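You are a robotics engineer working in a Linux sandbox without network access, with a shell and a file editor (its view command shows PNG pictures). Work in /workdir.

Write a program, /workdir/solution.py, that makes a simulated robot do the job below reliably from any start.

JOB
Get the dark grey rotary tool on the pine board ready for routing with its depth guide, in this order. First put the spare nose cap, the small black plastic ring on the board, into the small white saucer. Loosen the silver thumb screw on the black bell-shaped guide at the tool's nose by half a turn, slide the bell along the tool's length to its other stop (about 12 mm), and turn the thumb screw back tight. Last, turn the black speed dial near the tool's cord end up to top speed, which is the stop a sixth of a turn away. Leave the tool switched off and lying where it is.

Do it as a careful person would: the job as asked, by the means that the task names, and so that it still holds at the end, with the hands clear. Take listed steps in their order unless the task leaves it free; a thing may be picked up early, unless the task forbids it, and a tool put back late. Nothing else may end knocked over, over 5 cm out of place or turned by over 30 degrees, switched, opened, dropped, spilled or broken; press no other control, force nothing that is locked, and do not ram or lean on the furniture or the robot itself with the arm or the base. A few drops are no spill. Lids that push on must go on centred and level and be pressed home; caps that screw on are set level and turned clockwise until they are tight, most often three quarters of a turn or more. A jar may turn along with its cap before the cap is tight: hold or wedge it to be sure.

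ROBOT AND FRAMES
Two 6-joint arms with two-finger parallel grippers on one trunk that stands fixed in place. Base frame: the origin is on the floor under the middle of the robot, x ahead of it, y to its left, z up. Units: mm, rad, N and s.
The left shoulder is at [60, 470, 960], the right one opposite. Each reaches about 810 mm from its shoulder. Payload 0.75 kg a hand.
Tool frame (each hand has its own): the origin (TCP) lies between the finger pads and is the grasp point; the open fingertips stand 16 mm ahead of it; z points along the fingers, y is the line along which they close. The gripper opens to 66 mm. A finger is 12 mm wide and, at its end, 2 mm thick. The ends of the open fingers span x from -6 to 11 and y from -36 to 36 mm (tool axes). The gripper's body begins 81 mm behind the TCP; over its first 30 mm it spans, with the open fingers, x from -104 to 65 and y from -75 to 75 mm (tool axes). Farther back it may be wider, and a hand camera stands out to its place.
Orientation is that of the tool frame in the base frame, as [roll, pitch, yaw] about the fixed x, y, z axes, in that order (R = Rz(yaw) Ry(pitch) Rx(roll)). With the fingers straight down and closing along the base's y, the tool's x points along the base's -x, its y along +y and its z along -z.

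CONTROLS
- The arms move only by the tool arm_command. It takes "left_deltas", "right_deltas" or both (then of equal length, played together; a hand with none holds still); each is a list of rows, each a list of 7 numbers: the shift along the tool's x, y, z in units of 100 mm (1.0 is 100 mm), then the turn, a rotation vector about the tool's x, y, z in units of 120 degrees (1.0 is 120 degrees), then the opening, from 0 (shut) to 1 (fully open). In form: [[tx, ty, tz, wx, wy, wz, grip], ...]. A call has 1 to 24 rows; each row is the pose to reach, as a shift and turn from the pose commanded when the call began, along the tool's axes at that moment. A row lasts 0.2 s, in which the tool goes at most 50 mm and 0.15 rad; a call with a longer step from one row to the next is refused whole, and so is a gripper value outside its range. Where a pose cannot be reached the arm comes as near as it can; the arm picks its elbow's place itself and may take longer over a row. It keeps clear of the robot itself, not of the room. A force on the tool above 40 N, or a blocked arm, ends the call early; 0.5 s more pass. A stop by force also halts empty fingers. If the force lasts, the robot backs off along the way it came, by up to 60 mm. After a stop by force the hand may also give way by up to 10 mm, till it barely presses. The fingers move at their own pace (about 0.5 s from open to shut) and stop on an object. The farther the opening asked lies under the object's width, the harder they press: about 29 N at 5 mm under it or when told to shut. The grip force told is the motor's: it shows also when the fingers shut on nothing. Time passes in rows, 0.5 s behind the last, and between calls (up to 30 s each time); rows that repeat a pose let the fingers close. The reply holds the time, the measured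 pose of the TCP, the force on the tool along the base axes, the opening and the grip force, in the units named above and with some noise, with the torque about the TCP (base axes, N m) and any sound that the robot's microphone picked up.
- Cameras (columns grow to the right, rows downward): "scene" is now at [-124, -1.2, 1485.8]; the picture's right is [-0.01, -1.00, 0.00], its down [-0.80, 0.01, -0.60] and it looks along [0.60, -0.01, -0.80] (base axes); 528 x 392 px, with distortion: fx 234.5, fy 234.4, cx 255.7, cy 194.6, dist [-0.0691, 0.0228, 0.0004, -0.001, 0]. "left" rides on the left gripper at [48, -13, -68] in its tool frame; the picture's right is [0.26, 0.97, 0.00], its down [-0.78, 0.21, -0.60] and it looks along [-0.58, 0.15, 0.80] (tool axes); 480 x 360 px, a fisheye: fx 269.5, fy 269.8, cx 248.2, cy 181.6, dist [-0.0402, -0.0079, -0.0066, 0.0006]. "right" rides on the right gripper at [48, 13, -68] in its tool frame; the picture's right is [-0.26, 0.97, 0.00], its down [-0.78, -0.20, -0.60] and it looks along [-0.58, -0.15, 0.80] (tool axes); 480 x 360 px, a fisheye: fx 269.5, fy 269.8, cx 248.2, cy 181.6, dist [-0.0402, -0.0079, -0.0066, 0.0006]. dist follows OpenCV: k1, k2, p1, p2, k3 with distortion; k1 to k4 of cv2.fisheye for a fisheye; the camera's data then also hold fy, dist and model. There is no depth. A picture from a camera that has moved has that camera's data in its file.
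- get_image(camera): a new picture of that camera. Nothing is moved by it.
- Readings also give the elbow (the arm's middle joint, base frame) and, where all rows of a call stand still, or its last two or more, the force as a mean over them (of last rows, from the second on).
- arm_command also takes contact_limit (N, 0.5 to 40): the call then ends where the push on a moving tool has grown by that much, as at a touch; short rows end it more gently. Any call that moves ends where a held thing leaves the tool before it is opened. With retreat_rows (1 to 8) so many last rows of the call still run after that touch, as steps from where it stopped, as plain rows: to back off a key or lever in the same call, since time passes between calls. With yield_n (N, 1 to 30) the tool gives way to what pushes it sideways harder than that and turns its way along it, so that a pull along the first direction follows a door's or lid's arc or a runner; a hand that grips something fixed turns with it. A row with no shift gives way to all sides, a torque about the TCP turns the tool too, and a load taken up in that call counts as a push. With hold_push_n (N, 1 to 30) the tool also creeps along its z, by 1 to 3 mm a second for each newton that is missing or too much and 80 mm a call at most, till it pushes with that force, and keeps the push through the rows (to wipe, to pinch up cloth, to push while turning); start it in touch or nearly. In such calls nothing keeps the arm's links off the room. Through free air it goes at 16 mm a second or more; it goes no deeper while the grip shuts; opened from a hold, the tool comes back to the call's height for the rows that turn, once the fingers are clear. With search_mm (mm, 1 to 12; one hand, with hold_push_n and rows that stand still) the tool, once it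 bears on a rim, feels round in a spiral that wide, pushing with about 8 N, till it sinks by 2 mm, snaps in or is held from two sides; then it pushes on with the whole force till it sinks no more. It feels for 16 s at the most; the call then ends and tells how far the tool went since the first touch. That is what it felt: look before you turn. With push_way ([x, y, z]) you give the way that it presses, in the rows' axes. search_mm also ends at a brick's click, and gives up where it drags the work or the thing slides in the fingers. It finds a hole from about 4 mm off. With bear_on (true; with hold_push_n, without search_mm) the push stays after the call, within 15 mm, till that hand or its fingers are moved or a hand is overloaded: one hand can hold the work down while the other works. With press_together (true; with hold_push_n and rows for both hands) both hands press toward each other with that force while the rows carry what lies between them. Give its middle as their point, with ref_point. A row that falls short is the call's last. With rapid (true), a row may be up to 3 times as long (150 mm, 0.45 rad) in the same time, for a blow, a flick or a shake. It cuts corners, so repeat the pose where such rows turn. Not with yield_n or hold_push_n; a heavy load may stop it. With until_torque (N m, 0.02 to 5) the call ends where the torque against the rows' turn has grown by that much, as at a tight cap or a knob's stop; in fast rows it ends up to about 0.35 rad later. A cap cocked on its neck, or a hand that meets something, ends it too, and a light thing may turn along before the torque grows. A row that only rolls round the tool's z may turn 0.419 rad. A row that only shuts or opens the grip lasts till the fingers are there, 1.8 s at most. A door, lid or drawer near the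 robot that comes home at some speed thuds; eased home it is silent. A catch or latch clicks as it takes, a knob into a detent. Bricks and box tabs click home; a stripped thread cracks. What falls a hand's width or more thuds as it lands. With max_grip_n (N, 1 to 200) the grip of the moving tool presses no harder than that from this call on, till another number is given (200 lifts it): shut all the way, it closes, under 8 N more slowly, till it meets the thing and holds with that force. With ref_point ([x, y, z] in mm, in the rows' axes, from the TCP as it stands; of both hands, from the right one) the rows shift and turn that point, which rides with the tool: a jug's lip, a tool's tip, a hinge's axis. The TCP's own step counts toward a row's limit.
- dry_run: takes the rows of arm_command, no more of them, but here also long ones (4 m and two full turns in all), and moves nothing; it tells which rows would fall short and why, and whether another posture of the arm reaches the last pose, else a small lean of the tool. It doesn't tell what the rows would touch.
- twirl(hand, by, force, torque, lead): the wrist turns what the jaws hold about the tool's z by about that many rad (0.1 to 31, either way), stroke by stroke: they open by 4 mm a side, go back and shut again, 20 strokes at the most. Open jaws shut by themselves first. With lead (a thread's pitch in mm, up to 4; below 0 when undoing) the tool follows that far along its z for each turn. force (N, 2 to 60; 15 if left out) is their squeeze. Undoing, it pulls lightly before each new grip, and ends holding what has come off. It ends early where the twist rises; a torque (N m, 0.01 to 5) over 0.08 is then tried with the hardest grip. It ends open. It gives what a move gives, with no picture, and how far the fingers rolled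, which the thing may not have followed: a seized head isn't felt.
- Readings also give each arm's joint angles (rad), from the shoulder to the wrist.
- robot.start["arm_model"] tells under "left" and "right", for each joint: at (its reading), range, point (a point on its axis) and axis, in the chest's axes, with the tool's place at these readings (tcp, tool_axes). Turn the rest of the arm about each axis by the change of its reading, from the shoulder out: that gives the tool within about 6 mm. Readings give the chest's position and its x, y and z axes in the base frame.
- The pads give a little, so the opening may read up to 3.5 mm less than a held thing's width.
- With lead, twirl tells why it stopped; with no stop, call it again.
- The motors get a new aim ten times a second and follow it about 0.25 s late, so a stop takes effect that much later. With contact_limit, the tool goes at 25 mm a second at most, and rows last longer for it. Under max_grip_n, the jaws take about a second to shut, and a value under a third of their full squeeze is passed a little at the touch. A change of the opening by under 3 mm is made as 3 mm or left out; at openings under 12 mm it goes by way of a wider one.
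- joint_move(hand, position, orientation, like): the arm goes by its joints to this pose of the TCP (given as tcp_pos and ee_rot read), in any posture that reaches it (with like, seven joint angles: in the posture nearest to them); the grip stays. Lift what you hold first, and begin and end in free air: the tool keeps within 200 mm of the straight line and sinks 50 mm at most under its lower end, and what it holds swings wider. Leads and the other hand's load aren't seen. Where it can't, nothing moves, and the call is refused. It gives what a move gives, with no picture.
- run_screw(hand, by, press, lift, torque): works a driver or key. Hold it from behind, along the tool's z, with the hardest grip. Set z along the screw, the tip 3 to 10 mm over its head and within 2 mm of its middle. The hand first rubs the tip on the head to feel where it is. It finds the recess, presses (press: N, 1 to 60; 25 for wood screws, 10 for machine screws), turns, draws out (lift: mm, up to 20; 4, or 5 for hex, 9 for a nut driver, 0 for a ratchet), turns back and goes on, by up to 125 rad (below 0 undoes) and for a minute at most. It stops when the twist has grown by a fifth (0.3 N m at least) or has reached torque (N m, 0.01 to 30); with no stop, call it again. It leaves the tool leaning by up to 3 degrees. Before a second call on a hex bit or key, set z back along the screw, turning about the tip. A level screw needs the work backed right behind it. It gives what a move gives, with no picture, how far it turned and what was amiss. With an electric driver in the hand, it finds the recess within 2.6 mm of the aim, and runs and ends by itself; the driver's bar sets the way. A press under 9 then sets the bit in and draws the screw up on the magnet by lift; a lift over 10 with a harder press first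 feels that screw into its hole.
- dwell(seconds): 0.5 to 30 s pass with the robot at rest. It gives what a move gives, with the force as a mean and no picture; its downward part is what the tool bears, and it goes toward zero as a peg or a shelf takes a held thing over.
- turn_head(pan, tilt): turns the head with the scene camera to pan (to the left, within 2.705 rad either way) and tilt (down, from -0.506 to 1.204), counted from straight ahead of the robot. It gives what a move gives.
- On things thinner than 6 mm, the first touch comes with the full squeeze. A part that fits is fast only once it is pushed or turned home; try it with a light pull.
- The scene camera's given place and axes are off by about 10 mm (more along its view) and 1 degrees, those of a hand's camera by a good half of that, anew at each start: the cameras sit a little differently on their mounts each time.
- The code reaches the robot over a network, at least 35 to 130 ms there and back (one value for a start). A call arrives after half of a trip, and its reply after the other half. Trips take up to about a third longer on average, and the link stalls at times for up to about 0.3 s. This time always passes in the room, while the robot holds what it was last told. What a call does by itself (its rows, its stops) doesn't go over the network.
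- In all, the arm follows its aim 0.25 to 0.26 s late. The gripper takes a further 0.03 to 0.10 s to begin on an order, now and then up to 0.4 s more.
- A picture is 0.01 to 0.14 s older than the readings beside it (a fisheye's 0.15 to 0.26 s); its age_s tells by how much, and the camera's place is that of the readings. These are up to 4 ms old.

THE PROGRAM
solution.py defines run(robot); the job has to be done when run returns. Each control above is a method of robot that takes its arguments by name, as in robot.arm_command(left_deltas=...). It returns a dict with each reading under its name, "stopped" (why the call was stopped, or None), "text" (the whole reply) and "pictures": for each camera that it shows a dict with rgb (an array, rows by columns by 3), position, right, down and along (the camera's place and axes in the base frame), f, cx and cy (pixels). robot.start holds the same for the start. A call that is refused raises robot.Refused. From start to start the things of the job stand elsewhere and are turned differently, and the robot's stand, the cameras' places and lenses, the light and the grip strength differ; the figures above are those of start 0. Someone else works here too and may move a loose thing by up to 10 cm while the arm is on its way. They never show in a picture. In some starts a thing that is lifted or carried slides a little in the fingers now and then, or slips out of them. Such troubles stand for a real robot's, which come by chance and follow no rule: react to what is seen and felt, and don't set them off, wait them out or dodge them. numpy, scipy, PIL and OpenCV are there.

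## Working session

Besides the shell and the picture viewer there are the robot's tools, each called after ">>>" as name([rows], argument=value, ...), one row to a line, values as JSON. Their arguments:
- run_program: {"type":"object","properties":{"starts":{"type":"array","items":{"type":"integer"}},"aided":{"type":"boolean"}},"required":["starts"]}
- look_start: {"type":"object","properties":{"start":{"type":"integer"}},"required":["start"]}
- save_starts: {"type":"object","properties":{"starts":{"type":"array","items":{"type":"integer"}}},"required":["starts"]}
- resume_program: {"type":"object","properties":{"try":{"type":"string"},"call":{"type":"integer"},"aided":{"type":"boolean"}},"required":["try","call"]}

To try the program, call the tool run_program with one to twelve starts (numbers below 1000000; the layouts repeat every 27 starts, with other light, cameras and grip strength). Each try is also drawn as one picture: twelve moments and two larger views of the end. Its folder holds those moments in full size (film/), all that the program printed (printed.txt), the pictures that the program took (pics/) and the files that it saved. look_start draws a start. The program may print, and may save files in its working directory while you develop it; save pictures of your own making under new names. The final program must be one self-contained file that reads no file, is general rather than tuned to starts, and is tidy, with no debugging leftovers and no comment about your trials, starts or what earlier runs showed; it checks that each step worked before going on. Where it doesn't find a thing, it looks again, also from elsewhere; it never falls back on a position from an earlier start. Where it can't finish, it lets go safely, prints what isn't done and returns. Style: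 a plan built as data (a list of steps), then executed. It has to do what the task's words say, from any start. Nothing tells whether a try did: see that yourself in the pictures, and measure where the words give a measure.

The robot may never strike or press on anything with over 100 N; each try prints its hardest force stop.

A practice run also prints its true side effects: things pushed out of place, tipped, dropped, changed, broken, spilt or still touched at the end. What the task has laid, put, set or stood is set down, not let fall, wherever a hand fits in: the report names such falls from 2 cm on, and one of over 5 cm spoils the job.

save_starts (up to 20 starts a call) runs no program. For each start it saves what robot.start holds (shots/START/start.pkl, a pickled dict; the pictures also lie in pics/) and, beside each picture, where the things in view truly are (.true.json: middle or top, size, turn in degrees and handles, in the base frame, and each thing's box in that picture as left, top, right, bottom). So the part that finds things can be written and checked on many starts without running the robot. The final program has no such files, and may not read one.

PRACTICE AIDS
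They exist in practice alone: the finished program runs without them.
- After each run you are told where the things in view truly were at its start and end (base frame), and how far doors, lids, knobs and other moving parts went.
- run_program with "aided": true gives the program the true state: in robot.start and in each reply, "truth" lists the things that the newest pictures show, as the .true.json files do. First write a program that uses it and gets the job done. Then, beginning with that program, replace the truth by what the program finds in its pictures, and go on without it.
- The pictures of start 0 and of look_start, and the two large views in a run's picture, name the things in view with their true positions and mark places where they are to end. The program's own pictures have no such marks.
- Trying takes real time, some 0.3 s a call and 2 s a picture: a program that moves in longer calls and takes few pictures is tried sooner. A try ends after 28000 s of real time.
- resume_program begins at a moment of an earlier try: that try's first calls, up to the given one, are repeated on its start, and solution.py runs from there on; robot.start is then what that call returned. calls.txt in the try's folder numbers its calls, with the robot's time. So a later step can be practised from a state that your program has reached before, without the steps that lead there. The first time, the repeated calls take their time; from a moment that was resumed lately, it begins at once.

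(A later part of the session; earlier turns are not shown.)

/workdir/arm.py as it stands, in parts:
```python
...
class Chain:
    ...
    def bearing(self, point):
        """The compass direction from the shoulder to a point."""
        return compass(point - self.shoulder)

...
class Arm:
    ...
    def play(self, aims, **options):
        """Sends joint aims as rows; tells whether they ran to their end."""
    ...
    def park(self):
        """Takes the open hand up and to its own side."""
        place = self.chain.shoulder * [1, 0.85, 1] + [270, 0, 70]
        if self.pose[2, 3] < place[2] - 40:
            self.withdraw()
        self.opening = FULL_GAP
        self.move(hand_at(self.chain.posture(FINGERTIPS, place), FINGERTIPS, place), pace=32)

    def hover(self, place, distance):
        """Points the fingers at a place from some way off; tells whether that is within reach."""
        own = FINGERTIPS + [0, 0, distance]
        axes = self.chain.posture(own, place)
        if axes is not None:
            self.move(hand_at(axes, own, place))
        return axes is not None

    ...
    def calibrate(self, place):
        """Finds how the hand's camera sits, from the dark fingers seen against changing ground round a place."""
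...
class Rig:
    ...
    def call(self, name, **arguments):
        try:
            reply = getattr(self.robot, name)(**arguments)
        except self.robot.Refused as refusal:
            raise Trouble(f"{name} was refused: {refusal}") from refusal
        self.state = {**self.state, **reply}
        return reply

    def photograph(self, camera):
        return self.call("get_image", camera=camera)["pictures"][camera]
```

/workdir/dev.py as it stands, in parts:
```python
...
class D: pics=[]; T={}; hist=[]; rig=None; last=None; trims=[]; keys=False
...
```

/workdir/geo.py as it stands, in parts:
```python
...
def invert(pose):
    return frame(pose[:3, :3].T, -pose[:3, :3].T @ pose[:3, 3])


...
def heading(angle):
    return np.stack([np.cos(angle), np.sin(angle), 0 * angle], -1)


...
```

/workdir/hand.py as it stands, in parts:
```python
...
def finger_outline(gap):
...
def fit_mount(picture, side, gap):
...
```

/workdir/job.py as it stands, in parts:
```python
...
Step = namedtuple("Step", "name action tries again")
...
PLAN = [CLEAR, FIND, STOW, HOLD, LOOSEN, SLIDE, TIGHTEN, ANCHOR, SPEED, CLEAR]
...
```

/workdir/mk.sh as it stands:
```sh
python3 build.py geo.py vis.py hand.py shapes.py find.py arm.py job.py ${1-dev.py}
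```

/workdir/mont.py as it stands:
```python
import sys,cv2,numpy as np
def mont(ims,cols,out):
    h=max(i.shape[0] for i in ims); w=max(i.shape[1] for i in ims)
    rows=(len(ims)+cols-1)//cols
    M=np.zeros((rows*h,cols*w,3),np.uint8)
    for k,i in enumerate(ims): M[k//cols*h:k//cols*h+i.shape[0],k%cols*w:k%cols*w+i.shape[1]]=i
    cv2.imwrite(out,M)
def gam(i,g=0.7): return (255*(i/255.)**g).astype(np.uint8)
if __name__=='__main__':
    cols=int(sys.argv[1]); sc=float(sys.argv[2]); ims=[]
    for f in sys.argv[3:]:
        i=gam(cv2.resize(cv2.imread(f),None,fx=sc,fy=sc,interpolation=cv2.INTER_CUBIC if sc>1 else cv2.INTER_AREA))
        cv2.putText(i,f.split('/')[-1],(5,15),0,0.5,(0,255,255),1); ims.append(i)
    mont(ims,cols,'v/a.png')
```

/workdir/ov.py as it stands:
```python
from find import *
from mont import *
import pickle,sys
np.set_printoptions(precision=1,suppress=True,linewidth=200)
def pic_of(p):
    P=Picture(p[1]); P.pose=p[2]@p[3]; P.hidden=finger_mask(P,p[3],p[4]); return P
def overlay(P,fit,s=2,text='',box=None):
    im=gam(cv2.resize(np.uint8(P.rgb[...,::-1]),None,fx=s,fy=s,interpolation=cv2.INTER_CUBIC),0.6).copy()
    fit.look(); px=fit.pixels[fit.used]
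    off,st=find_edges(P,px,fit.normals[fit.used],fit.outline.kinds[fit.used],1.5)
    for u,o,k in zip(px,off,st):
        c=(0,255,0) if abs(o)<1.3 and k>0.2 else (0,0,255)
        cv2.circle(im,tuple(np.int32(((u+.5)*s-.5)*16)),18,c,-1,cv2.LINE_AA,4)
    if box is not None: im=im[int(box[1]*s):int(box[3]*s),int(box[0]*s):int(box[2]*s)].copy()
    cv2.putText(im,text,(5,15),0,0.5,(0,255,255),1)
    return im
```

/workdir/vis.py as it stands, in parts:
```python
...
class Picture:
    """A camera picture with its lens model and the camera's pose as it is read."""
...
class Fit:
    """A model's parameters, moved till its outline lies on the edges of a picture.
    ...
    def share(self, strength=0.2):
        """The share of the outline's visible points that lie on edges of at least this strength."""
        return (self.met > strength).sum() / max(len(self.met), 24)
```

>>> run_program(starts=[29,31,32,33,35,36,38,39], aided=true)

```text
start 29: the program ran to its end; ended at 396 s after 247 calls; force stops 0; side effects: none; picture: runs/024_start29/film.png
truly, at the start (base frame, mm): nose cap middle [565.0, -126.0, 786.0], turned 90.0 degrees; oil saucer middle [405.0, 92.0, 794.0], turned 151.0 degrees; depth guide bell middle [510.0, -40.0, 812.0], slid to -0.0 (shut 0.0, open 12.0); rotary tool speed dial middle [510.0, 123.0, 835.0], turned to 120.0 degrees (shut 0.0, open 180.0); rotary tool power switch middle [510.0, 89.0, 834.0], slid to 0.0 (shut 0.0, open 13.0); rotary tool middle [510.0, 86.0, 805.0], turned -180.0 degrees; pine board middle [487.0, 33.0, 769.0], turned 104.0 degrees; depth guide middle [510.0, -21.0, 808.0], turned -180.0 degrees; collet wrench middle [460.0, -137.0, 780.0], turned 99.0 degrees; spiral cutting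 bit middle [509.0, -108.0, 780.0], turned 163.0 degrees; disc grinding stone middle [528.0, -134.0, 785.0], turned -74.0 degrees
truly, at the end (base frame, mm): nose cap middle [410.0, 91.0, 794.0], turned 116.0 degrees; oil saucer middle [406.0, 89.0, 794.0], turned 148.0 degrees; depth guide bell middle [519.0, -57.0, 812.0], slid to 12.0 (shut 0.0, open 12.0); rotary tool speed dial middle [506.0, 117.0, 836.0], turned to 180.0 degrees (shut 0.0, open 180.0); collet wrench middle [460.0, -137.0, 780.0], turned 99.0 degrees; rotary tool middle [509.0, 81.0, 806.0], turned -176.0 degrees
truly, parts that move: depth guide bell slides from 0 (shut) to 12 (open) mm: -0 at the start, -0 to 12 on the way, 12 at the end; rotary tool speed dial turns from 0 (shut) to 180 (open) degrees: 120 at the start, 120 to 180 on the way, 180 at the end; rotary tool power switch slides from 0 (shut) to 13 (open) mm: 0 at the start, 0 to 0 on the way, -0 at the end; depth guide thumb screw turns from 0 (shut) to 180 (open) degrees: 0 at the start, 0 to 180 on the way, 7.1 at the end; shaft lock button slides from 0 (shut) to 3 (open) mm: -0 at the start, -0 to -0 on the way, -0 at the end; collet nut turns from 0 (shut) to 180 (open) degrees: 0 at the start, 0 to 0 on the way, 0 at the end; rotary tool spindle turns from 0 (shut) to 360 (open) degrees: 0 at the start, 0 to 0 on the way, -0 at the end
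................................................................................................................................................................................................................................................................................................................................................................................................................................................................................................................................................................................................................................................................................................................................................................................................................................................................................................................................................................................................................................................................................................................................................................................................................................................................................................................................................................................................................................................................................................................................................................................................................................................................................................................................................................................................................................................................................................................................................................................................................................................................................................................................................................................................................................................................................................................................................................................................................................................................................................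...................................................................................................

start 31: the program ran to its end; ended at 389 s after 227 calls; force stops 0; side effects: none; picture: runs/024_start31/film.png
truly, at the start (base frame, mm): nose cap middle [565.0, -76.0, 786.0], turned 90.0 degrees; oil saucer middle [411.0, 139.0, 794.0], turned -1.0 degrees; depth guide bell middle [510.0, 10.0, 812.0], slid to -0.0 (shut 0.0, open 12.0); rotary tool speed dial middle [510.0, 173.0, 835.0], turned to 120.0 degrees (shut 0.0, open 180.0); rotary tool power switch middle [510.0, 139.0, 834.0], slid to 0.0 (shut 0.0, open 13.0); rotary tool middle [510.0, 136.0, 805.0], turned -180.0 degrees; pine board middle [487.0, 83.0, 769.0], turned 104.0 degrees; depth guide middle [510.0, 29.0, 808.0], turned -180.0 degrees; spiral cutting bit middle [509.0, -58.0, 780.0], turned 163.0 degrees; collet wrench middle [460.0, -87.0, 780.0], turned 99.0 degrees; disc grinding stone middle [528.0, -84.0, 785.0], turned -74.0 degrees; polishing compound block middle [740.0, 300.0, 771.0], turned 96.0 degrees
truly, at the end (base frame, mm): nose cap middle [420.0, 139.0, 794.0], turned 115.0 degrees; oil saucer middle [413.0, 135.0, 794.0], turned -6.0 degrees; depth guide bell middle [514.0, -6.0, 812.0], slid to 12.0 (shut 0.0, open 12.0); rotary tool speed dial middle [509.0, 168.0, 836.0], turned to 180.0 degrees (shut 0.0, open 180.0); rotary tool middle [510.0, 131.0, 806.0], turned -178.0 degrees; collet wrench middle [460.0, -87.0, 780.0], turned 99.0 degrees; pine board middle [487.0, 82.0, 769.0], turned 104.0 degrees; shaft lock button middle [512.0, 52.0, 825.0], slid to -0.0 (shut 0.0, open 3.0)
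truly, parts that move: depth guide bell slides from 0 (shut) to 12 (open) mm: -0 at the start, -0 to 12 on the way, 12 at the end; rotary tool speed dial turns from 0 (shut) to 180 (open) degrees: 120 at the start, 119.5 to 180 on the way, 180 at the end; rotary tool power switch slides from 0 (shut) to 13 (open) mm: 0 at the start, 0 to 0 on the way, -0 at the end; depth guide thumb screw turns from 0 (shut) to 180 (open) degrees: 0 at the start, 0 to 180 on the way, 0.5 at the end; shaft lock button slides from 0 (shut) to 3 (open) mm: -0 at the start, -0 to -0 on the way, -0 at the end; collet nut turns from 0 (shut) to 180 (open) degrees: 0 at the start, 0 to 0 on the way, 0 at the end; rotary tool spindle turns from 0 (shut) to 360 (open) degrees: 0 at the start, 0 to 0 on the way, -0 at the end
...................................................................................................................................................................................................................................................................................................................................................................................................................................................................................................................................................................................................................................................................................................................................................................................................................................................................................................................................................................................................................................................................................................................................................................................................................................................................................................................................................................................................................................................................................................................................................................................................................................................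................................................................................................................................................................................................................................................................................................................................................................................................................................................................................................................................................................................................................................................................................................................................................................................................................................................................................................................................................

start 32: the program ran to its end; ended at 721 s after 426 calls; force stops 0; side effects: none; picture: runs/024_start32/film.png
truly, at the start (base frame, mm): nose cap middle [515.0, -76.0, 786.0], turned 90.0 degrees; oil saucer middle [369.0, 29.0, 794.0], turned 174.0 degrees; depth guide bell middle [460.0, 10.0, 812.0], slid to -0.0 (shut 0.0, open 12.0); rotary tool speed dial middle [460.0, 173.0, 835.0], turned to 120.0 degrees (shut 0.0, open 180.0); rotary tool power switch middle [460.0, 139.0, 834.0], slid to 0.0 (shut 0.0, open 13.0); rotary tool middle [460.0, 136.0, 805.0], turned -180.0 degrees; depth guide middle [460.0, 29.0, 808.0], turned -180.0 degrees; pine board middle [437.0, 83.0, 769.0], turned 104.0 degrees; collet wrench middle [410.0, -87.0, 780.0], turned 99.0 degrees; spiral cutting bit middle [459.0, -58.0, 780.0], turned 163.0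 degrees; disc grinding stone middle [478.0, -84.0, 785.0], turned -74.0 degrees
truly, at the end (base frame, mm): nose cap middle [374.0, 25.0, 794.0], turned 116.0 degrees; oil saucer middle [369.0, 29.0, 794.0], turned 174.0 degrees; depth guide thumb screw middle [407.0, 11.0, 823.0], turned to 1.1 degrees (shut 0.0, open 180.0); depth guide bell middle [428.0, -7.0, 810.0], slid to 12.0 (shut 0.0, open 12.0); rotary tool speed dial middle [447.0, 166.0, 836.0], turned to 120.0 degrees (shut 0.0, open 180.0); rotary tool power switch middle [444.0, 132.0, 835.0], slid to -0.0 (shut 0.0, open 13.0); rotary tool middle [445.0, 129.0, 806.0], turned 174.0 degrees; collet wrench middle [410.0, -87.0, 780.0], turned 99.0 degrees; shaft lock button middle [436.0, 50.0, 825.0], slid to -0.0 (shut 0.0, open 3.0); pine board middle [437.0, 83.0, 769.0], turned 104.0 degrees; felt polishing bob middle [700.0, -396.0, 785.0], turned 90.0 degrees; sanding drum middle [700.0, -460.0, 786.0], turned 90.0 degrees; rotary tool plug middle [685.0, -550.0, 808.0], turned 90.0 degrees; sanding block middle [690.0, 440.0, 775.0], turned 170.0 degrees
truly, parts that move: depth guide bell slides from 0 (shut) to 12 (open) mm: -0 at the start, -0 to 12 on the way, 12 at the end; rotary tool speed dial turns from 0 (shut) to 180 (open) degrees: 120 at the start, 120 to 120 on the way, 120 at the end; rotary tool power switch slides from 0 (shut) to 13 (open) mm: 0 at the start, 0 to 0 on the way, -0 at the end; depth guide thumb screw turns from 0 (shut) to 180 (open) degrees: 0 at the start, 0 to 172.2 on the way, 1.1 at the end; shaft lock button slides from 0 (shut) to 3 (open) mm: -0 at the start, -0 to -0 on the way, -0 at the end; collet nut turns from 0 (shut) to 180 (open) degrees: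 0 at the start, 0 to 0 on the way, 0 at the end; rotary tool spindle turns from 0 (shut) to 360 (open) degrees: 0 at the start, 0 to 0 on the way, -0 at the end
..............................................................................................................................................................................................................................................................................................................................................................................................................................................................................................................................................................................................................................................................................................................................................................................................................................................................................................................................................................................................................................................................................................................................................................................................................................................................................................................................................................................................................................................................................................................................................................................................................................................................................................................................................................................................................................................................................................................................................................................................................................................................................................................................................................................................................................................................................................................................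.....................................................................................................................................................................................................................................................................

start 33: the program ran to its end; ended at 377 s after 239 calls; force stops 0; side effects: none; picture: runs/024_start33/film.png
truly, at the start (base frame, mm): nose cap middle [565.0, -126.0, 786.0], turned 90.0 degrees; oil saucer middle [413.0, 2.0, 794.0], turned -166.0 degrees; depth guide bell middle [510.0, -39.0, 812.0], slid to -0.0 (shut 0.0, open 12.0); rotary tool speed dial middle [510.0, 123.0, 835.0], turned to 120.0 degrees (shut 0.0, open 180.0); rotary tool power switch middle [510.0, 89.0, 834.0], slid to 0.0 (shut 0.0, open 13.0); rotary tool middle [510.0, 86.0, 805.0], turned -180.0 degrees; pine board middle [487.0, 33.0, 769.0], turned 104.0 degrees; depth guide middle [510.0, -21.0, 808.0], turned -180.0 degrees; collet wrench middle [460.0, -137.0, 780.0], turned 99.0 degrees; spiral cutting bit middle [509.0, -108.0, 780.0], turned 163.0 degrees; disc grinding stone middle [528.0, -134.0, 785.0], turned -74.0 degrees
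truly, at the end (base frame, mm): nose cap middle [414.0, 4.0, 794.0], turned 120.0 degrees; oil saucer middle [413.0, 2.0, 794.0], turned -166.0 degrees; depth guide bell middle [513.0, -54.0, 812.0], slid to 12.0 (shut 0.0, open 12.0); rotary tool speed dial middle [504.0, 121.0, 836.0], turned to 180.0 degrees (shut 0.0, open 180.0); collet wrench middle [460.0, -137.0, 780.0], turned 99.0 degrees; disc grinding stone middle [528.0, -134.0, 785.0], turned -74.0 degrees; spiral cutting bit middle [509.0, -108.0, 780.0], turned 163.0 degrees; rotary tool middle [506.0, 84.0, 806.0], turned -177.0 degrees
truly, parts that move: depth guide bell slides from 0 (shut) to 12 (open) mm: -0 at the start, -0 to 12 on the way, 12 at the end; rotary tool speed dial turns from 0 (shut) to 180 (open) degrees: 120 at the start, 119.9 to 180 on the way, 180 at the end; rotary tool power switch slides from 0 (shut) to 13 (open) mm: 0 at the start, 0 to 0 on the way, -0 at the end; depth guide thumb screw turns from 0 (shut) to 180 (open) degrees: 0 at the start, 0 to 180 on the way, 0.5 at the end; shaft lock button slides from 0 (shut) to 3 (open) mm: -0 at the start, -0 to -0 on the way, -0 at the end; collet nut turns from 0 (shut) to 180 (open) degrees: 0 at the start, 0 to 0 on the way, 0 at the end; rotary tool spindle turns from 0 (shut) to 360 (open) degrees: 0 at the start, 0 to 0 on the way, -0 at the end
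................................................................................................................................................................................................................................................................................................................................................................................................................................................................................................................................................................................................................................................................................................................................................................................................................................................................................................................................................................................................................................................................................................................................................................................................................................................................................................................................................................................................................................................................................................................................................................................................................................................................................................................................................................................................................................................................................................................................................................................................................................................................................................................................................................................................................................................................................................................................................................................................................................................................................................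...................................................................................................

start 35: the program ran to its end; ended at 393 s after 244 calls; force stops 0; side effects: none; picture: runs/024_start35/film.png
truly, at the start (base frame, mm): nose cap middle [565.0, -126.0, 786.0], turned 90.0 degrees; oil saucer middle [425.0, -4.0, 794.0], turned -94.0 degrees; depth guide bell middle [510.0, -39.0, 812.0], slid to -0.0 (shut 0.0, open 12.0); rotary tool speed dial middle [510.0, 123.0, 835.0], turned to 120.0 degrees (shut 0.0, open 180.0); rotary tool power switch middle [510.0, 89.0, 834.0], slid to 0.0 (shut 0.0, open 13.0); rotary tool middle [510.0, 86.0, 805.0], turned -180.0 degrees; pine board middle [487.0, 33.0, 769.0], turned 104.0 degrees; depth guide middle [510.0, -21.0, 808.0], turned -180.0 degrees; collet wrench middle [460.0, -137.0, 780.0], turned 99.0 degrees; disc grinding stone middle [528.0, -134.0, 785.0], turned -74.0 degrees
truly, at the end (base frame, mm): nose cap middle [426.0, -2.0, 794.0], turned 108.0 degrees; oil saucer middle [425.0, -4.0, 794.0], turned -94.0 degrees; depth guide bell middle [513.0, -53.0, 812.0], slid to 12.0 (shut 0.0, open 12.0); rotary tool speed dial middle [509.0, 121.0, 836.0], turned to 180.0 degrees (shut 0.0, open 180.0); collet wrench middle [460.0, -137.0, 780.0], turned 99.0 degrees; disc grinding stone middle [528.0, -134.0, 785.0], turned -74.0 degrees; spiral cutting bit middle [509.0, -108.0, 780.0], turned 163.0 degrees; rotary tool middle [510.0, 84.0, 806.0], turned -179.0 degrees
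truly, parts that move: depth guide bell slides from 0 (shut) to 12 (open) mm: -0 at the start, -0 to 12 on the way, 12 at the end; rotary tool speed dial turns from 0 (shut) to 180 (open) degrees: 120 at the start, 120 to 180 on the way, 180 at the end; rotary tool power switch slides from 0 (shut) to 13 (open) mm: 0 at the start, 0 to 0 on the way, -0 at the end; depth guide thumb screw turns from 0 (shut) to 180 (open) degrees: 0 at the start, 0 to 180 on the way, 0.6 at the end; shaft lock button slides from 0 (shut) to 3 (open) mm: -0 at the start, -0 to -0 on the way, -0 at the end; collet nut turns from 0 (shut) to 180 (open) degrees: 0 at the start, 0 to 0 on the way, 0 at the end; rotary tool spindle turns from 0 (shut) to 360 (open) degrees: 0 at the start, 0 to 0 on the way, -0 at the end
.....................................................................................................................................................................................................................................................................................................................................................................................................................................................................................................................................................................................................................................................................................................................................................................................................................................................................................................................................................................................................................................................................................................................................................................................................................................................................................................................................................................................................................................................................................................................................................................................................................................................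..............................................................................................................................................................................................................................................................................................................................................................................................................................................................................................................................................................................................................................................................................................................................................................................................................................................................................................................................................

start 36: the program ran to its end; ended at 382 s after 236 calls; force stops 0; side effects: none; picture: runs/024_start36/film.png
truly, at the start (base frame, mm): nose cap middle [565.0, -76.0, 786.0], turned 90.0 degrees; oil saucer middle [395.0, 152.0, 794.0], turned 156.0 degrees; depth guide bell middle [510.0, 10.0, 812.0], slid to -0.0 (shut 0.0, open 12.0); rotary tool speed dial middle [510.0, 173.0, 835.0], turned to 120.0 degrees (shut 0.0, open 180.0); rotary tool power switch middle [510.0, 139.0, 834.0], slid to 0.0 (shut 0.0, open 13.0); collet wrench middle [460.0, -87.0, 780.0], turned 99.0 degrees; rotary tool middle [510.0, 136.0, 805.0], turned -180.0 degrees; spiral cutting bit middle [509.0, -58.0, 780.0], turned 163.0 degrees; pine board middle [487.0, 83.0, 769.0], turned 104.0 degrees; disc grinding stone middle [528.0, -84.0, 785.0], turned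 -74.0 degrees
truly, at the end (base frame, mm): nose cap middle [392.0, 157.0, 794.0], turned 137.0 degrees; oil saucer middle [392.0, 150.0, 794.0], turned 158.0 degrees; depth guide bell middle [498.0, -1.0, 812.0], slid to 12.0 (shut 0.0, open 12.0); rotary tool speed dial middle [508.0, 173.0, 836.0], turned to 180.0 degrees (shut 0.0, open 180.0); rotary tool middle [506.0, 136.0, 806.0], turned 177.0 degrees; collet wrench middle [460.0, -87.0, 780.0], turned 99.0 degrees; shaft lock button middle [501.0, 57.0, 825.0], slid to -0.0 (shut 0.0, open 3.0); pine board middle [487.0, 82.0, 769.0], turned 104.0 degrees
truly, parts that move: depth guide bell slides from 0 (shut) to 12 (open) mm: -0 at the start, -0 to 12 on the way, 12 at the end; rotary tool speed dial turns from 0 (shut) to 180 (open) degrees: 120 at the start, 120 to 180 on the way, 180 at the end; rotary tool power switch slides from 0 (shut) to 13 (open) mm: 0 at the start, 0 to 0 on the way, -0 at the end; depth guide thumb screw turns from 0 (shut) to 180 (open) degrees: 0 at the start, 0 to 180 on the way, 0 at the end; shaft lock button slides from 0 (shut) to 3 (open) mm: -0 at the start, -0 to -0 on the way, -0 at the end; collet nut turns from 0 (shut) to 180 (open) degrees: 0 at the start, 0 to 0 on the way, 0 at the end; rotary tool spindle turns from 0 (shut) to 360 (open) degrees: 0 at the start, 0 to 0 on the way, 0 at the end
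................................................................................................................................................................................................................................................................................................................................................................................................................................................................................................................................................................................................................................................................................................................................................................................................................................................................................................................................................................................................................................................................................................................................................................................................................................................................................................................................................................................................................................................................................................................................................................................................................................................................................................................................................................................................................................................................................................................................................................................................................................................................................................................................................................................................................................................................................................................................................................................................................................................................................................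...................................................................................................

start 38: the program ran to its end; ended at 393 s after 254 calls; force stops 0; side effects: none; picture: runs/024_start38/film.png
truly, at the start (base frame, mm): nose cap middle [565.0, -76.0, 786.0], turned 90.0 degrees; oil saucer middle [413.0, 90.0, 794.0], turned -139.0 degrees; depth guide bell middle [510.0, 11.0, 812.0], slid to -0.0 (shut 0.0, open 12.0); rotary tool speed dial middle [510.0, 173.0, 835.0], turned to 120.0 degrees (shut 0.0, open 180.0); collet wrench middle [460.0, -87.0, 780.0], turned 99.0 degrees; spiral cutting bit middle [509.0, -58.0, 780.0], turned 163.0 degrees; rotary tool power switch middle [510.0, 139.0, 834.0], slid to 0.0 (shut 0.0, open 13.0); depth guide middle [510.0, 29.0, 808.0], turned -180.0 degrees; disc grinding stone middle [528.0, -84.0, 785.0], turned -74.0 degrees; rotary tool middle [510.0, 136.0, 805.0], turned -180.0 degrees; pine board middle [487.0, 83.0, 769.0], turned 104.0 degrees
truly, at the end (base frame, mm): nose cap middle [420.0, 92.0, 794.0], turned 115.0 degrees; oil saucer middle [415.0, 90.0, 794.0], turned -145.0 degrees; depth guide bell middle [516.0, -4.0, 812.0], slid to 12.0 (shut 0.0, open 12.0); rotary tool speed dial middle [507.0, 170.0, 836.0], turned to 180.0 degrees (shut 0.0, open 180.0); rotary tool middle [509.0, 134.0, 806.0], turned -177.0 degrees; collet wrench middle [460.0, -87.0, 780.0], turned 99.0 degrees
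truly, parts that move: depth guide bell slides from 0 (shut) to 12 (open) mm: -0 at the start, -0 to 12 on the way, 12 at the end; rotary tool speed dial turns from 0 (shut) to 180 (open) degrees: 120 at the start, 120 to 180 on the way, 180 at the end; rotary tool power switch slides from 0 (shut) to 13 (open) mm: 0 at the start, 0 to 0 on the way, -0 at the end; depth guide thumb screw turns from 0 (shut) to 180 (open) degrees: 0 at the start, 0 to 180 on the way, 0.4 at the end; shaft lock button slides from 0 (shut) to 3 (open) mm: -0 at the start, -0 to -0 on the way, -0 at the end; collet nut turns from 0 (shut) to 180 (open) degrees: 0 at the start, 0 to 0 on the way, 0 at the end; rotary tool spindle turns from 0 (shut) to 360 (open) degrees: 0 at the start, 0 to 0 on the way, -0 at the end
.....................................................................................................................................................................................................................................................................................................................................................................................................................................................................................................................................................................................................................................................................................................................................................................................................................................................................................................................................................................................................................................................................................................................................................................................................................................................................................................................................................................................................................................................................................................................................................................................................................................................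..............................................................................................................................................................................................................................................................................................................................................................................................................................................................................................................................................................................................................................................................................................................................................................................................................................................................................................................................................

start 39: the program ran to its end; ended at 395 s after 233 calls; force stops 0; side effects: none; picture: runs/024_start39/film.png
truly, at the start (base frame, mm): nose cap middle [565.0, -76.0, 786.0], turned 90.0 degrees; oil saucer middle [412.0, 87.0, 794.0], turned -102.0 degrees; depth guide bell middle [510.0, 10.0, 812.0], slid to -0.0 (shut 0.0, open 12.0); rotary tool speed dial middle [510.0, 173.0, 835.0], turned to 120.0 degrees (shut 0.0, open 180.0); rotary tool power switch middle [510.0, 139.0, 834.0], slid to 0.0 (shut 0.0, open 13.0); rotary tool middle [510.0, 136.0, 805.0], turned -180.0 degrees; pine board middle [487.0, 83.0, 769.0], turned 104.0 degrees; depth guide middle [510.0, 29.0, 808.0], turned -180.0 degrees; rotary tool plug middle [735.0, -550.0, 808.0], turned 90.0 degrees; spiral cutting bit middle [509.0, -58.0, 780.0], turned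 163.0 degrees; collet wrench middle [460.0, -87.0, 780.0], turned 99.0 degrees
truly, at the end (base frame, mm): nose cap middle [413.0, 90.0, 794.0], turned 124.0 degrees; oil saucer middle [412.0, 87.0, 794.0], turned -102.0 degrees; depth guide bell middle [519.0, -4.0, 812.0], slid to 12.0 (shut 0.0, open 12.0); rotary tool speed dial middle [506.0, 169.0, 836.0], turned to 180.0 degrees (shut 0.0, open 180.0); rotary tool middle [509.0, 133.0, 806.0], turned -176.0 degrees; collet wrench middle [460.0, -87.0, 780.0], turned 99.0 degrees; pine board middle [487.0, 82.0, 769.0], turned 104.0 degrees; shaft lock button middle [514.0, 53.0, 825.0], slid to -0.0 (shut 0.0, open 3.0)
truly, parts that move: depth guide bell slides from 0 (shut) to 12 (open) mm: -0 at the start, -0 to 12 on the way, 12 at the end; rotary tool speed dial turns from 0 (shut) to 180 (open) degrees: 120 at the start, 119.8 to 180 on the way, 180 at the end; rotary tool power switch slides from 0 (shut) to 13 (open) mm: 0 at the start, 0 to 0 on the way, -0 at the end; depth guide thumb screw turns from 0 (shut) to 180 (open) degrees: 0 at the start, 0 to 180 on the way, 0 at the end; shaft lock button slides from 0 (shut) to 3 (open) mm: -0 at the start, -0 to -0 on the way, -0 at the end; collet nut turns from 0 (shut) to 180 (open) degrees: 0 at the start, 0 to 0 on the way, 0 at the end; rotary tool spindle turns from 0 (shut) to 360 (open) degrees: 0 at the start, 0 to 0 on the way, 0 at the end
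................................................................................................................................................................................................................................................................................................................................................................................................................................................................................................................................................................................................................................................................................................................................................................................................................................................................................................................................................................................................................................................................................................................................................................................................................................................................................................................................................................................................................................................................................................................................................................................................................................................................................................................................................................................................................................................................................................................................................................................................................................................................................................................................................................................................................................................................................................................................................................................................................................................................................................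...................................................................................................
```

```bash
cd /workdir; sed -n '/steady the tool by its body/,$p' runs/024_start32/printed.txt | grep -vE '^$|peaks|^\.\.\.' | cut -c1-150 | head -90
```

```text
== steady the tool by its body
  mount left [-1.6 -0.1  0.8] 1.00
  see 15l sh 0.83/0.82/0.37/0.37 sl 0.0 d 30.9 3.2 
  see 16l sh 0.87 sl 0.0 d 3.9 0.8 
  see 17l sh 0.82 sl 0.0 d 2.7 0.9 
  see 18l sh 0.83 sl 0.0 d 1.9 0.8 
  see 19l sh 0.80 sl 0.0 d 0.9 0.4 
  trim True 4 elbow 1.59 lean 25 z [-5.8 -1.9 -1.6 -0.2 -0.4] [-0.4  0.  -0.4]
> end t 104.6 | screw 0.0 460 27 838 bell -0.0 dial 120.0 yaw 180.0
== loosen the thumb screw
  see 20r sh 0.71/0.42/0.38/0.29 sl 0.5 d 25.3 3.6 
  see 21r sh 0.71 sl 0.2 d 4.0 0.5 
  see 22r sh 0.71 sl 0.3 d 1.9 0.6 
  see 23r sh 0.74 sl 0.3 d 0.6 0.3 
  see 24r sh 0.76 sl 0.0 d 0.5 0.4 
  see 25r sh 0.76 sl 0.4 d 0.4 0.1 
> slide 0.4 t 124.3 | screw 0.0 459 27 838 bell -0.0 dial 120.0 yaw 180.0
  see 26r sh 0.72 sl 0.0 d 10.6 1.6 
  see 27r sh 0.71 sl 0.1 d 13.3 1.5 
  trim True 2 elbow 1.04 lean 33 z [-3.4 -2.  -1.1] [ 0.8  0.6 -1.1]
  see 28r sh 0.70 sl 0.3 d 1.8 0.3 
> held True gap 13.0 miss [ 1.  -3.6 -0.9] ang -26 t 139.0 | screw 0.0 459 25 838 bell 0.0 dial 120.0 yaw 180.0
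  see 29r sh 0.39/0.77 sl 0.0 d 13.0 1.7 
> held True gap 13.0 miss [ 2.6 -3.7 -0.8] ang 26 t 143.8 | screw 38.8 459 26 838 bell 0.0 dial 120.0 yaw 180.0
  see 30r sh 0.73 sl 0.4 d 0.7 0.2 
  see 31r sh 0.73 sl 0.2 d 13.3 1.9 
  trim True 4 elbow 1.06 lean 33 z [-3.7 -1.9 -1.9  1.1  0. ] [ 0.4 -0.6  0. ]
  see 32r sh 0.71 sl 0.2 d 1.7 0.6 
> held True gap 13.0 miss [ 1.2 -3.6 -1.3] ang -26 t 156.8 | screw 32.5 457 25 838 bell 0.0 dial 120.0 yaw 179.0
  see 33r sh 0.46/0.75 sl 0.0 d 12.9 2.1 
> held True gap 13.0 miss [ 2.7 -3.4 -1.4] ang 26 t 161.6 | screw 74.2 458 26 838 bell 0.0 dial 120.0 yaw 180.0
  see 34r sh 0.76 sl 0.1 d 0.4 0.3 
  see 35r sh 0.70 sl 0.2 d 13.9 1.8 
  trim True 2 elbow 1.08 lean 34 z [-2.3 -1.8 -1.3] [ 0.7  1.  -1.3]
  see 36r sh 0.69 sl 0.4 d 1.2 0.1 
> held True gap 13.2 miss [ 1.4 -3.4 -1.1] ang -26 t 172.5 | screw 73.6 457 24 838 bell 0.0 dial 120.0 yaw 179.0
  see 37r sh 0.37/0.72 sl 0.0 d 13.6 1.7 
> held True gap 13.2 miss [ 2.4 -3.2 -1.2] ang 26 t 177.3 | screw 111.1 458 25 838 bell 0.4 dial 120.0 yaw 180.0
  see 38r sh 0.76 sl 0.4 d 0.4 0.3 
  see 39r sh 0.73 sl 0.4 d 14.4 2.1 
  trim True 4 elbow 1.11 lean 34 z [-1.9 -1.7 -1.7 -0.1  1.2] [ 0.1 -1.7  1.2]
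  see 40r sh 0.57/0.71 sl 5.5 d 1.4 0.5 
> held True gap 13.0 miss [ 0.4 -3.8  0.3] ang -26 t 190.2 | screw 107.8 457 21 838 bell 5.4 dial 120.0 yaw 179.0
  see 41r sh 0.30/0.73 sl 4.2 d 14.4 2.6 
> held True gap 13.0 miss [ 2.5 -3.8 -0.1] ang 26 t 196.1 | screw 147.8 459 23 838 bell 3.7 dial 120.0 yaw 179.0
  see 42r sh 0.75 sl 4.1 d 0.7 0.1 
  see 43r sh 0.74 sl 4.0 d 14.7 2.4 
  trim True 3 elbow 1.11 lean 35 z [-2.1 -1.8 -1.7 -1.1] [-0.7  0.1 -1.1]
  see 44r sh 0.62 sl 2.7 d 1.1 0.2 
> held True gap 13.0 miss [ 1.5  1.5 -1.3] ang -26 t 208.4 | screw 145.1 458 20 838 bell 7.4 dial 120.0 yaw 179.0
  see 45r sh 0.66 sl 1.7 d 12.1 1.3 
> held True gap 12.0 miss [ 2.4 -4.8 -0.5] ang 26 t 213.2 | screw 171.9 458 21 838 bell 6.2 dial 120.0 yaw 179.0
> end t 213.2 | screw 171.9 458 21 838 bell 6.2 dial 120.0 yaw 179.0
== slide the bell to its other stop
  see 46r sh 0.71 sl 5.8 d 12.1 1.9 
  trim True 2 elbow 1.11 lean 34 z [-3.2 -1.8 -1.1] [-0.1  0.3 -1.1]
  see 47r sh 0.57/0.73 sl 10.1 d 0.9 0.5 
> held True gap 13.0 miss [ 0.1 -4.  -1.5] ang -26 t 223.6 | screw 170.6 458 17 838 bell 9.9 dial 120.0 yaw 179.0
  see 48r sh 0.75 sl 10.2 d 0.1 0.0 
> slide 10.2 t 223.6 | screw 170.6 458 17 838 bell 9.9 dial 120.0 yaw 179.0
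  see 49r sh 0.72 sl 12.0 d 3.4 0.3 
> slide 12.0 t 227.6 | screw 171.4 455 14 838 bell 12.0 dial 120.0 yaw 178.0
> end t 227.6 | screw 171.4 455 14 838 bell 12.0 dial 120.0 yaw 178.0
== tighten the thumb screw
  see 50r sh 0.73 sl 12.0 d 0.3 0.1 
  see 51r sh 0.80 sl 11.5 d 11.2 1.9 
  trim True 1 elbow 1.09 lean 29 z [-7.6 -0.9] [ 0.7 -0.2 -0.9]
  see 52r sh 0.81 sl 11.6 d 1.7 0.4 
> held True gap 14.7 miss [4.4 0.1 0.2] ang 26 t 237.9 | screw 172.2 456 14 838 bell 12.0 dial 120.0 yaw 179.0
  see 53r sh 0.67 sl 12.0 d 12.5 3.6 
> held True gap 13.2 miss [ 0.3 -4.  -2. ] ang -25 t 245.2 | screw 138.3 451 11 838 bell 12.0 dial 120.0 yaw 178.0
  see 54r sh 0.71 sl 12.0 d 0.3 0.6 
  see 55r sh 0.77 sl 11.4 d 9.8 1.5 
  trim True 2 elbow 1.06 lean 25 z [-6.4 -3.4 -1.1] [-0.6 -0.  -1.1]
  see 56r sh 0.82 sl 11.8 d 2.1 0.9 
> held True gap 14.3 miss [ 4.2 -0.  -1.2] ang 26 t 255.2 | screw 139.3 453 13 838 bell 12.0 dial 120.0 yaw 178.0
  see 57r sh 0.71 sl 12.0 d 10.1 2.4 
> held True gap 13.2 miss [ 4.2 -2.1 -3.6] ang -25 t 262.2 | screw 99.9 449 11 838 bell 12.0 dial 120.0 yaw 178.0
  see 58r sh 0.73 sl 12.0 d 0.4 0.3 
  see 59r sh 0.77 sl 11.6 d 10.5 1.5 
  trim True 3 elbow 1.07 lean 25 z [-4.3 -1.9 -1.7 -1.4] [-0.4  0.5 -1.4]
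  see 60r sh 0.77 sl 11.6 d 3.2 0.8 
> held True gap 14.3 miss [ 3.9  1.  -1.2] ang 26 t 272.7 | screw 98.0 454 13 838 bell 12.0 dial 120.0 yaw 178.0
  see 61r sh 0.72 sl 12.0 d 11.1 1.8 
> held True gap 13.7 miss [ 5.  -1.7 -3.5] ang -25 t 279.7 | screw 42.9 450 11 839 bell 12.0 dial 120.0 yaw 178.0
  see 62r sh 0.72 sl 12.0 d 0.7 0.3 
  see 63r sh 0.80 sl 11.5 d 9.8 1.9 
  trim True 2 elbow 1.08 lean 26 z [-7.4 -1.4 -1.2] [-0.3  0.2 -1.2]
  see 64r sh 0.83 sl 11.5 d 1.8 0.4 
> held True gap 14.3 miss [ 3.6 -1.  -1.2] ang 26 t 289.9 | screw 47.3 453 13 838 bell 12.0 dial 120.0 yaw 178.0
```

```bash
cd /workdir; sed -n '/== tighten/,$p' runs/024_start29/printed.txt | grep -E '^>|==|Could|STOP' | cut -c1-150
```

```text
== tighten the thumb screw
> held True gap 13.3 miss [ 0.4 -0.1  0.6] ang 26 t 229.2 | screw 179.9 515 -37 838 bell 12.0 dial 120.0 yaw -178.0
> held True gap 13.3 miss [0.2 0.3 0.6] ang -26 t 236.3 | screw 123.9 511 -39 838 bell 12.0 dial 120.0 yaw -178.0
> held True gap 13.7 miss [ 0.3 -0.2  0.1] ang 26 t 247.5 | screw 124.4 513 -39 838 bell 12.0 dial 120.0 yaw -178.0
> held True gap 13.3 miss [0.1 0.3 0.1] ang -26 t 254.5 | screw 77.7 510 -41 838 bell 12.0 dial 120.0 yaw -178.0
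> held True gap 13.7 miss [ 0.5  0.4 -0.5] ang 26 t 263.9 | screw 77.7 513 -40 838 bell 12.0 dial 120.0 yaw -177.0
> held True gap 13.7 miss [ 0.7  0.4 -0.6] ang -26 t 270.9 | screw 25.4 510 -42 838 bell 12.0 dial 120.0 yaw -178.0
> held True gap 13.3 miss [0.7 0.6 0.9] ang 26 t 279.7 | screw 25.4 513 -41 838 bell 12.0 dial 120.0 yaw -177.0
> held True gap 13.7 miss [1.5 0.8 0.4] ang -26 t 284.6 | screw -0.0 513 -40 839 bell 12.0 dial 120.0 yaw -177.0
> held True gap 13.3 miss [ 0.6  0.5 -1.1] ang 26 t 294.3 | screw 0.2 516 -39 838 bell 12.0 dial 120.0 yaw -177.0
> held True gap 13.7 miss [ 0.7  0.4 -0.8] ang -26 t 299.1 | screw -0.0 516 -38 838 bell 12.0 dial 120.0 yaw -177.0
> slide 11.8 t 302.2 | screw 0.4 517 -37 838 bell 12.0 dial 120.0 yaw -176.0
> end t 303.6 | screw 0.4 518 -37 838 bell 12.0 dial 120.0 yaw -176.0
== steady the tool by its thumb screw
> end t 307.6 | screw 0.9 517 -38 838 bell 12.0 dial 120.0 yaw -176.0
== turn the speed dial up to its stop
> held True gap 20.8 miss [ 1.6 -0.9 -1.8] ang -20 t 335.5 | screw 3.0 516 -38 838 bell 12.0 dial 120.0 yaw -177.0
> held True gap 20.8 miss [ 0.7 -1.6  0.9] ang 20 t 339.4 | screw 3.3 517 -38 838 bell 12.0 dial 150.5 yaw -176.0
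> face 30.0 t 343.2 | screw 5.1 517 -39 838 bell 12.0 dial 150.6 yaw -177.0
> held True gap 20.8 miss [ 0.9  0.1 -1.7] ang -20 t 353.3 | screw 7.0 517 -38 838 bell 12.0 dial 150.5 yaw -177.0
> held True gap 20.7 miss [ 0.2 -0.9  0.2] ang 19 t 357.2 | screw 6.4 517 -39 838 bell 12.0 dial 180.0 yaw -176.0
> face None t 360.8 | screw 6.6 518 -40 838 bell 12.0 dial 180.0 yaw -176.0
> held True gap 20.6 miss [ 1.7 -0.4 -1.9] ang -20 t 371.6 | screw 7.3 518 -39 838 bell 12.0 dial 179.1 yaw -176.0
> held True gap 20.6 miss [-3.6  0.4 -0.6] ang 19 t 375.5 | screw 6.6 518 -39 838 bell 12.0 dial 180.0 yaw -175.0
> face 60.0 t 379.3 | screw 6.8 518 -40 838 bell 12.0 dial 180.0 yaw -175.0
> end t 379.3 | screw 6.8 518 -40 838 bell 12.0 dial 180.0 yaw -175.0
== take the hands clear
> end t 396.0 | screw 7.1 518 -40 838 bell 12.0 dial 180.0 yaw -176.0
```

```bash
cd /workdir; grep -H mount runs/02[1-4]*/printed.txt | cut -c6-100 | paste - - | cut -c1-140; sed -n '/see 64r/,$p' runs/024_start32/printed.txt | grep -E '^>|==|Could|STOP' | cut -c1-130 | head -24; cat > cm.py <<'E'
from ov import *
pics,_,_=pickle.load(open(f'runs/{sys.argv[1]}/log.pkl','rb'))
ims=[]
side=sys.argv[2]
idx=[i for i,p in enumerate(pics) if p[0]==side][:3]
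L=Picture({**pics[idx[0]][1],'rgb':np.max([pics[i][1]['rgb'] for i in idx],0)})
m,f=fit_mount(L,side,pics[idx[0]][4]); ims.append(overlay(L,f,1.5,'%s %.2f'%(f.x[:3],f.share())))
for i in map(int,sys.argv[3:]):
    P=Picture(pics[i][1]); o=finger_outline(pics[i][4])
    g=Fit(P,lambda x:(invert(m),o),[0],[1]); ims.append(overlay(P,g,1.5,'%d gap %.1f'%(i,pics[i][4])))
mont(ims,2,'v/a.png')
E
python3 cm.py 024_start32 right 27 28 9
```

```text
021_start1/printed.txt:  mount right [ 0.5  2.8 -1.6] 0.98	021_start1/printed.txt:  mount left [ 1.2 -1.   5.7] 1.00
021_start17/printed.txt:  mount right [ 1.3  6.7 -5.4] 1.00	021_start17/printed.txt:  mount left [ 3.7 -0.1  3.2] 1.00
021_start3/printed.txt:  mount right [-6.5  0.6  8.6] 0.97	021_start3/printed.txt:  mount left [ 1.1  2.2 -7.3] 1.00
021_start7/printed.txt:  mount right [-0.3 -1.2  1.4] 0.97	021_start7/printed.txt:  mount left [-2.8 -2.5 18.7] 1.00
022_start10/printed.txt:  mount right [  5.3  -0.2 -11.2] 0.93	022_start10/printed.txt:  mount left [3.9 1.9 0.1] 1.00
022_start17/printed.txt:  mount right [ 1.3  6.7 -5.3] 0.98	022_start24/printed.txt:  mount right [-1.7 -4.4  4.7] 0.96
022_start24/printed.txt:  mount left [  2.9   0.2 -10.5] 1.00	022_start7/printed.txt:  mount right [-0.3 -1.2  1.4] 1.00
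022_start7/printed.txt:  mount left [-2.8 -2.5 18.7] 1.00	023_start2/printed.txt:  mount right [-1.2 -6.3  0. ] 0.90
023_start5/printed.txt:  mount right [ 4.6  4.  18.1] 0.97	024_start29/printed.txt:  mount right [-4.7 -2.4 -4.8] 0.98
024_start29/printed.txt:  mount left [1.  4.6 4.1] 1.00	024_start31/printed.txt:  mount right [-0.2  0.2 -5.1] 0.93
024_start31/printed.txt:  mount left [-1.9  0.  -2.7] 1.00	024_start32/printed.txt:  mount right [ 1.2 -1.8 -0.4] 0.81
024_start32/printed.txt:  mount left [-1.6 -0.1  0.8] 1.00	024_start33/printed.txt:  mount right [3.  2.5 7.4] 0.98
024_start33/printed.txt:  mount left [ 0.8  1.3 -1.2] 0.98	024_start35/printed.txt:  mount right [ 0.6  3.7 -2.6] 0.98
024_start35/printed.txt:  mount left [-2.1  0.1 -9.7] 1.00	024_start36/printed.txt:  mount right [ 0.6 -0.  10.1] 0.94
024_start36/printed.txt:  mount left [ 4.1  0.  -0.2] 0.99	024_start38/printed.txt:  mount right [-1.6 -2.3 -6.2] 0.98
024_start38/printed.txt:  mount left [-0.3  3.5 -5.5] 1.00	024_start39/printed.txt:  mount right [-4.4 -2.4 11.4] 0.91
024_start39/printed.txt:  mount left [ 1.5  4.  -6.5] 1.00	
> held True gap 14.3 miss [ 3.6 -1.  -1.2] ang 26 t 289.9 | screw 47.3 453 13 838 bell 12.0 dial 120.0 yaw 178.0
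> held True gap 13.0 miss [ 3.2 -4.2 -1.8] ang -25 t 294.8 | screw -0.0 447 11 839 bell 12.0 dial 120.0 yaw 177.0
> held True gap 14.5 miss [ 4.3 -0.4  0.1] ang 26 t 304.8 | screw 3.3 450 12 838 bell 12.0 dial 120.0 yaw 178.0
   STOPPED arm_command stopped in row 15 (right hand): the held thing left the tool; the commanded pose is now the measured one
> held False gap 0.8 miss [-1.9 -4.  -2.8] ang -19 t 309.9 | screw 0.0 438 10 837 bell 12.0 dial 120.0 yaw 177.0
> held False gap 0.0 miss [ 0.3  1.6 -0.2] ang 26 t 327.2 | screw 1.1 429 9 834 bell 12.0 dial 120.0 yaw 176.0
> held False gap 0.0 miss [ 2.   1.4 -0.7] ang 26 t 338.0 | screw 1.1 427 10 833 bell 12.0 dial 120.0 yaw 176.0
> held False gap 0.0 miss [0.7 1.1 0.7] ang 26 t 342.0 | screw 1.1 426 10 832 bell 12.0 dial 120.0 yaw 176.0
> held False gap 0.0 miss [0.9 1.5 1. ] ang 26 t 345.7 | screw 1.1 426 10 832 bell 12.0 dial 120.0 yaw 176.0
Could not tighten the thumb screw: the fingers got no good hold of the thumb screw.
== take the hands clear
> end t 366.4 | screw 1.1 422 10 831 bell 12.0 dial 120.0 yaw 176.0
== find the rotary tool
> end t 372.3 | screw 1.1 422 10 831 bell 12.0 dial 120.0 yaw 176.0
== steady the tool by its body
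> end t 406.6 | screw 1.1 422 10 831 bell 12.0 dial 120.0 yaw 176.0
== loosen the thumb screw
> held False gap 0.0 miss [-0.5  0.1 -0.2] ang -26 t 439.7 | screw 1.1 420 10 830 bell 12.0 dial 120.0 yaw 176.0
> held False gap 0.0 miss [-0.5  0.8  0.1] ang -26 t 442.9 | screw 1.1 420 10 830 bell 12.0 dial 120.0 yaw 176.0
> held False gap 0.0 miss [-0.3  1.5  0.4] ang -26 t 446.5 | screw 1.1 420 10 830 bell 12.0 dial 120.0 yaw 176.0
> held False gap 0.0 miss [-0.3  0.1 -0.3] ang -26 t 450.4 | screw 1.1 420 10 830 bell 12.0 dial 120.0 yaw 175.0
Could not loosen the thumb screw: the fingers got no good hold of the thumb screw.
== take the hands clear
> end t 471.9 | screw 1.1 408 11 823 bell 12.0 dial 120.0 yaw 175.0
```

View /workdir/v/a.png

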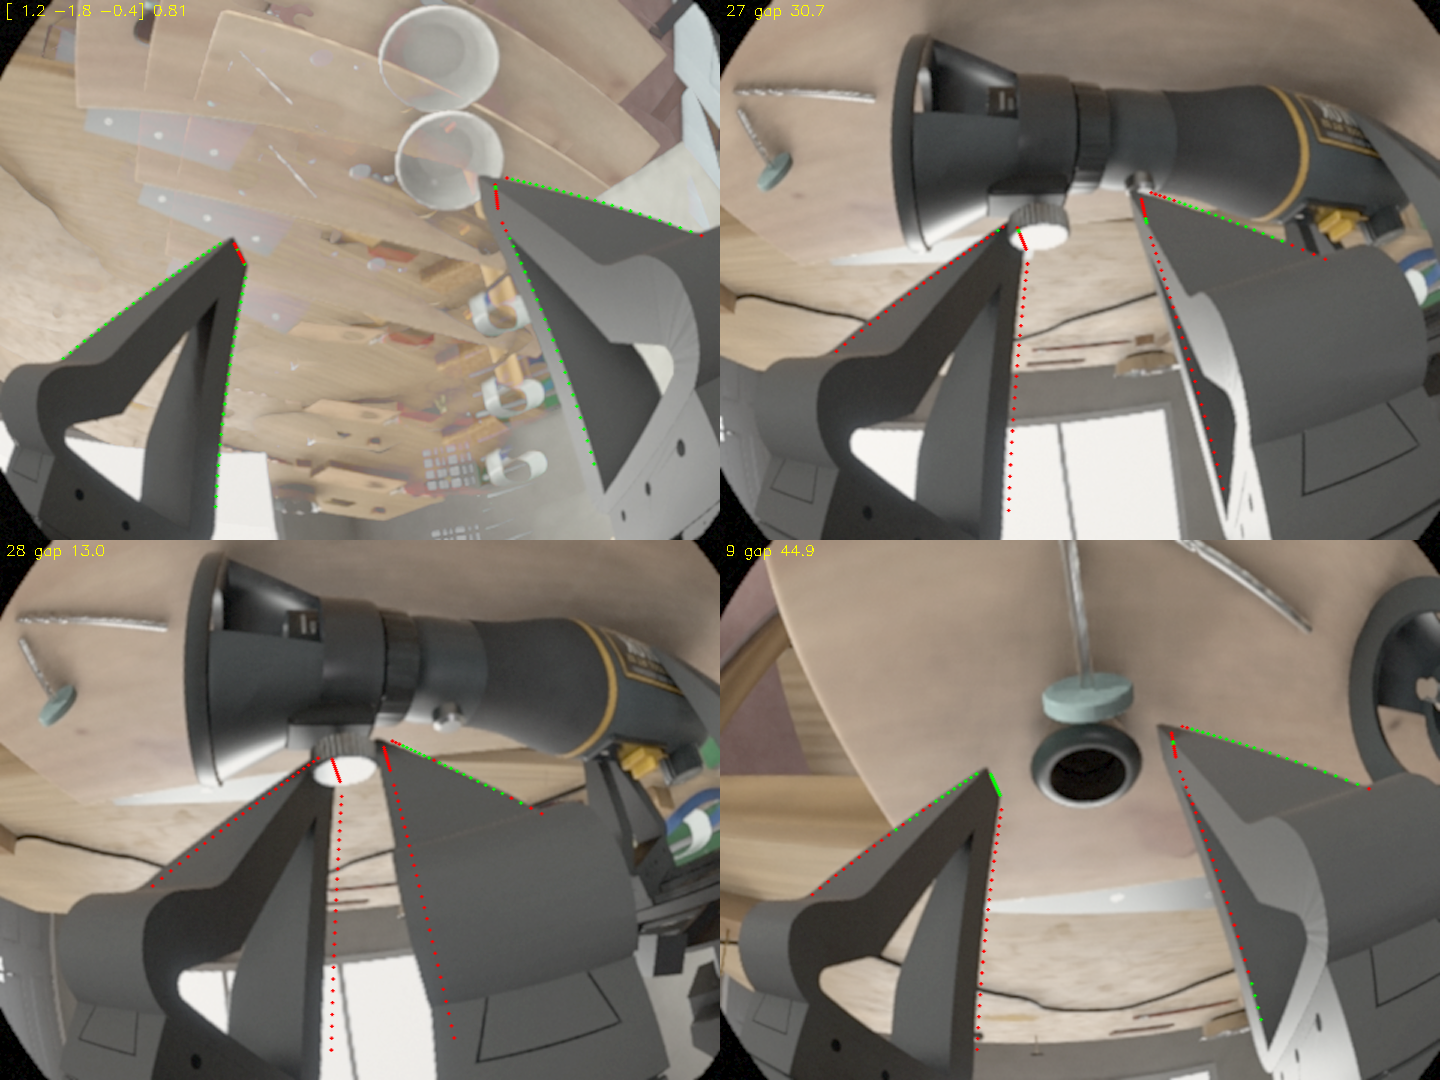

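```bash
cd /workdir; cat > e10.py <<'E'
from dev import *
def cal(job):
    rig=job.rig; rig.call("turn_head", pan=0.0, tilt=0.95); rig.photograph('scene')
    b=np.array(D.T['depth guide bell']['centre'],float)
    for arm,place in ((rig.arms[1],b+[0,17,26]),(rig.arms[0],b+[0,140,0])):
        try: arm.calibrate(place)
        except Trouble as e: print(e)
        arm.hover(place-60*heading(arm.chain.bearing(place)),130)
        for g in (66,36,13,66):
            arm.opening=g; arm.play([arm.aim]*3); rig.photograph(arm.side)
        arm.park()
PLAN[1:]=[Step('cal',cal,1,[])]
E
sh mk.sh 'dev.py e10.py'
```

```text
(no output)
```

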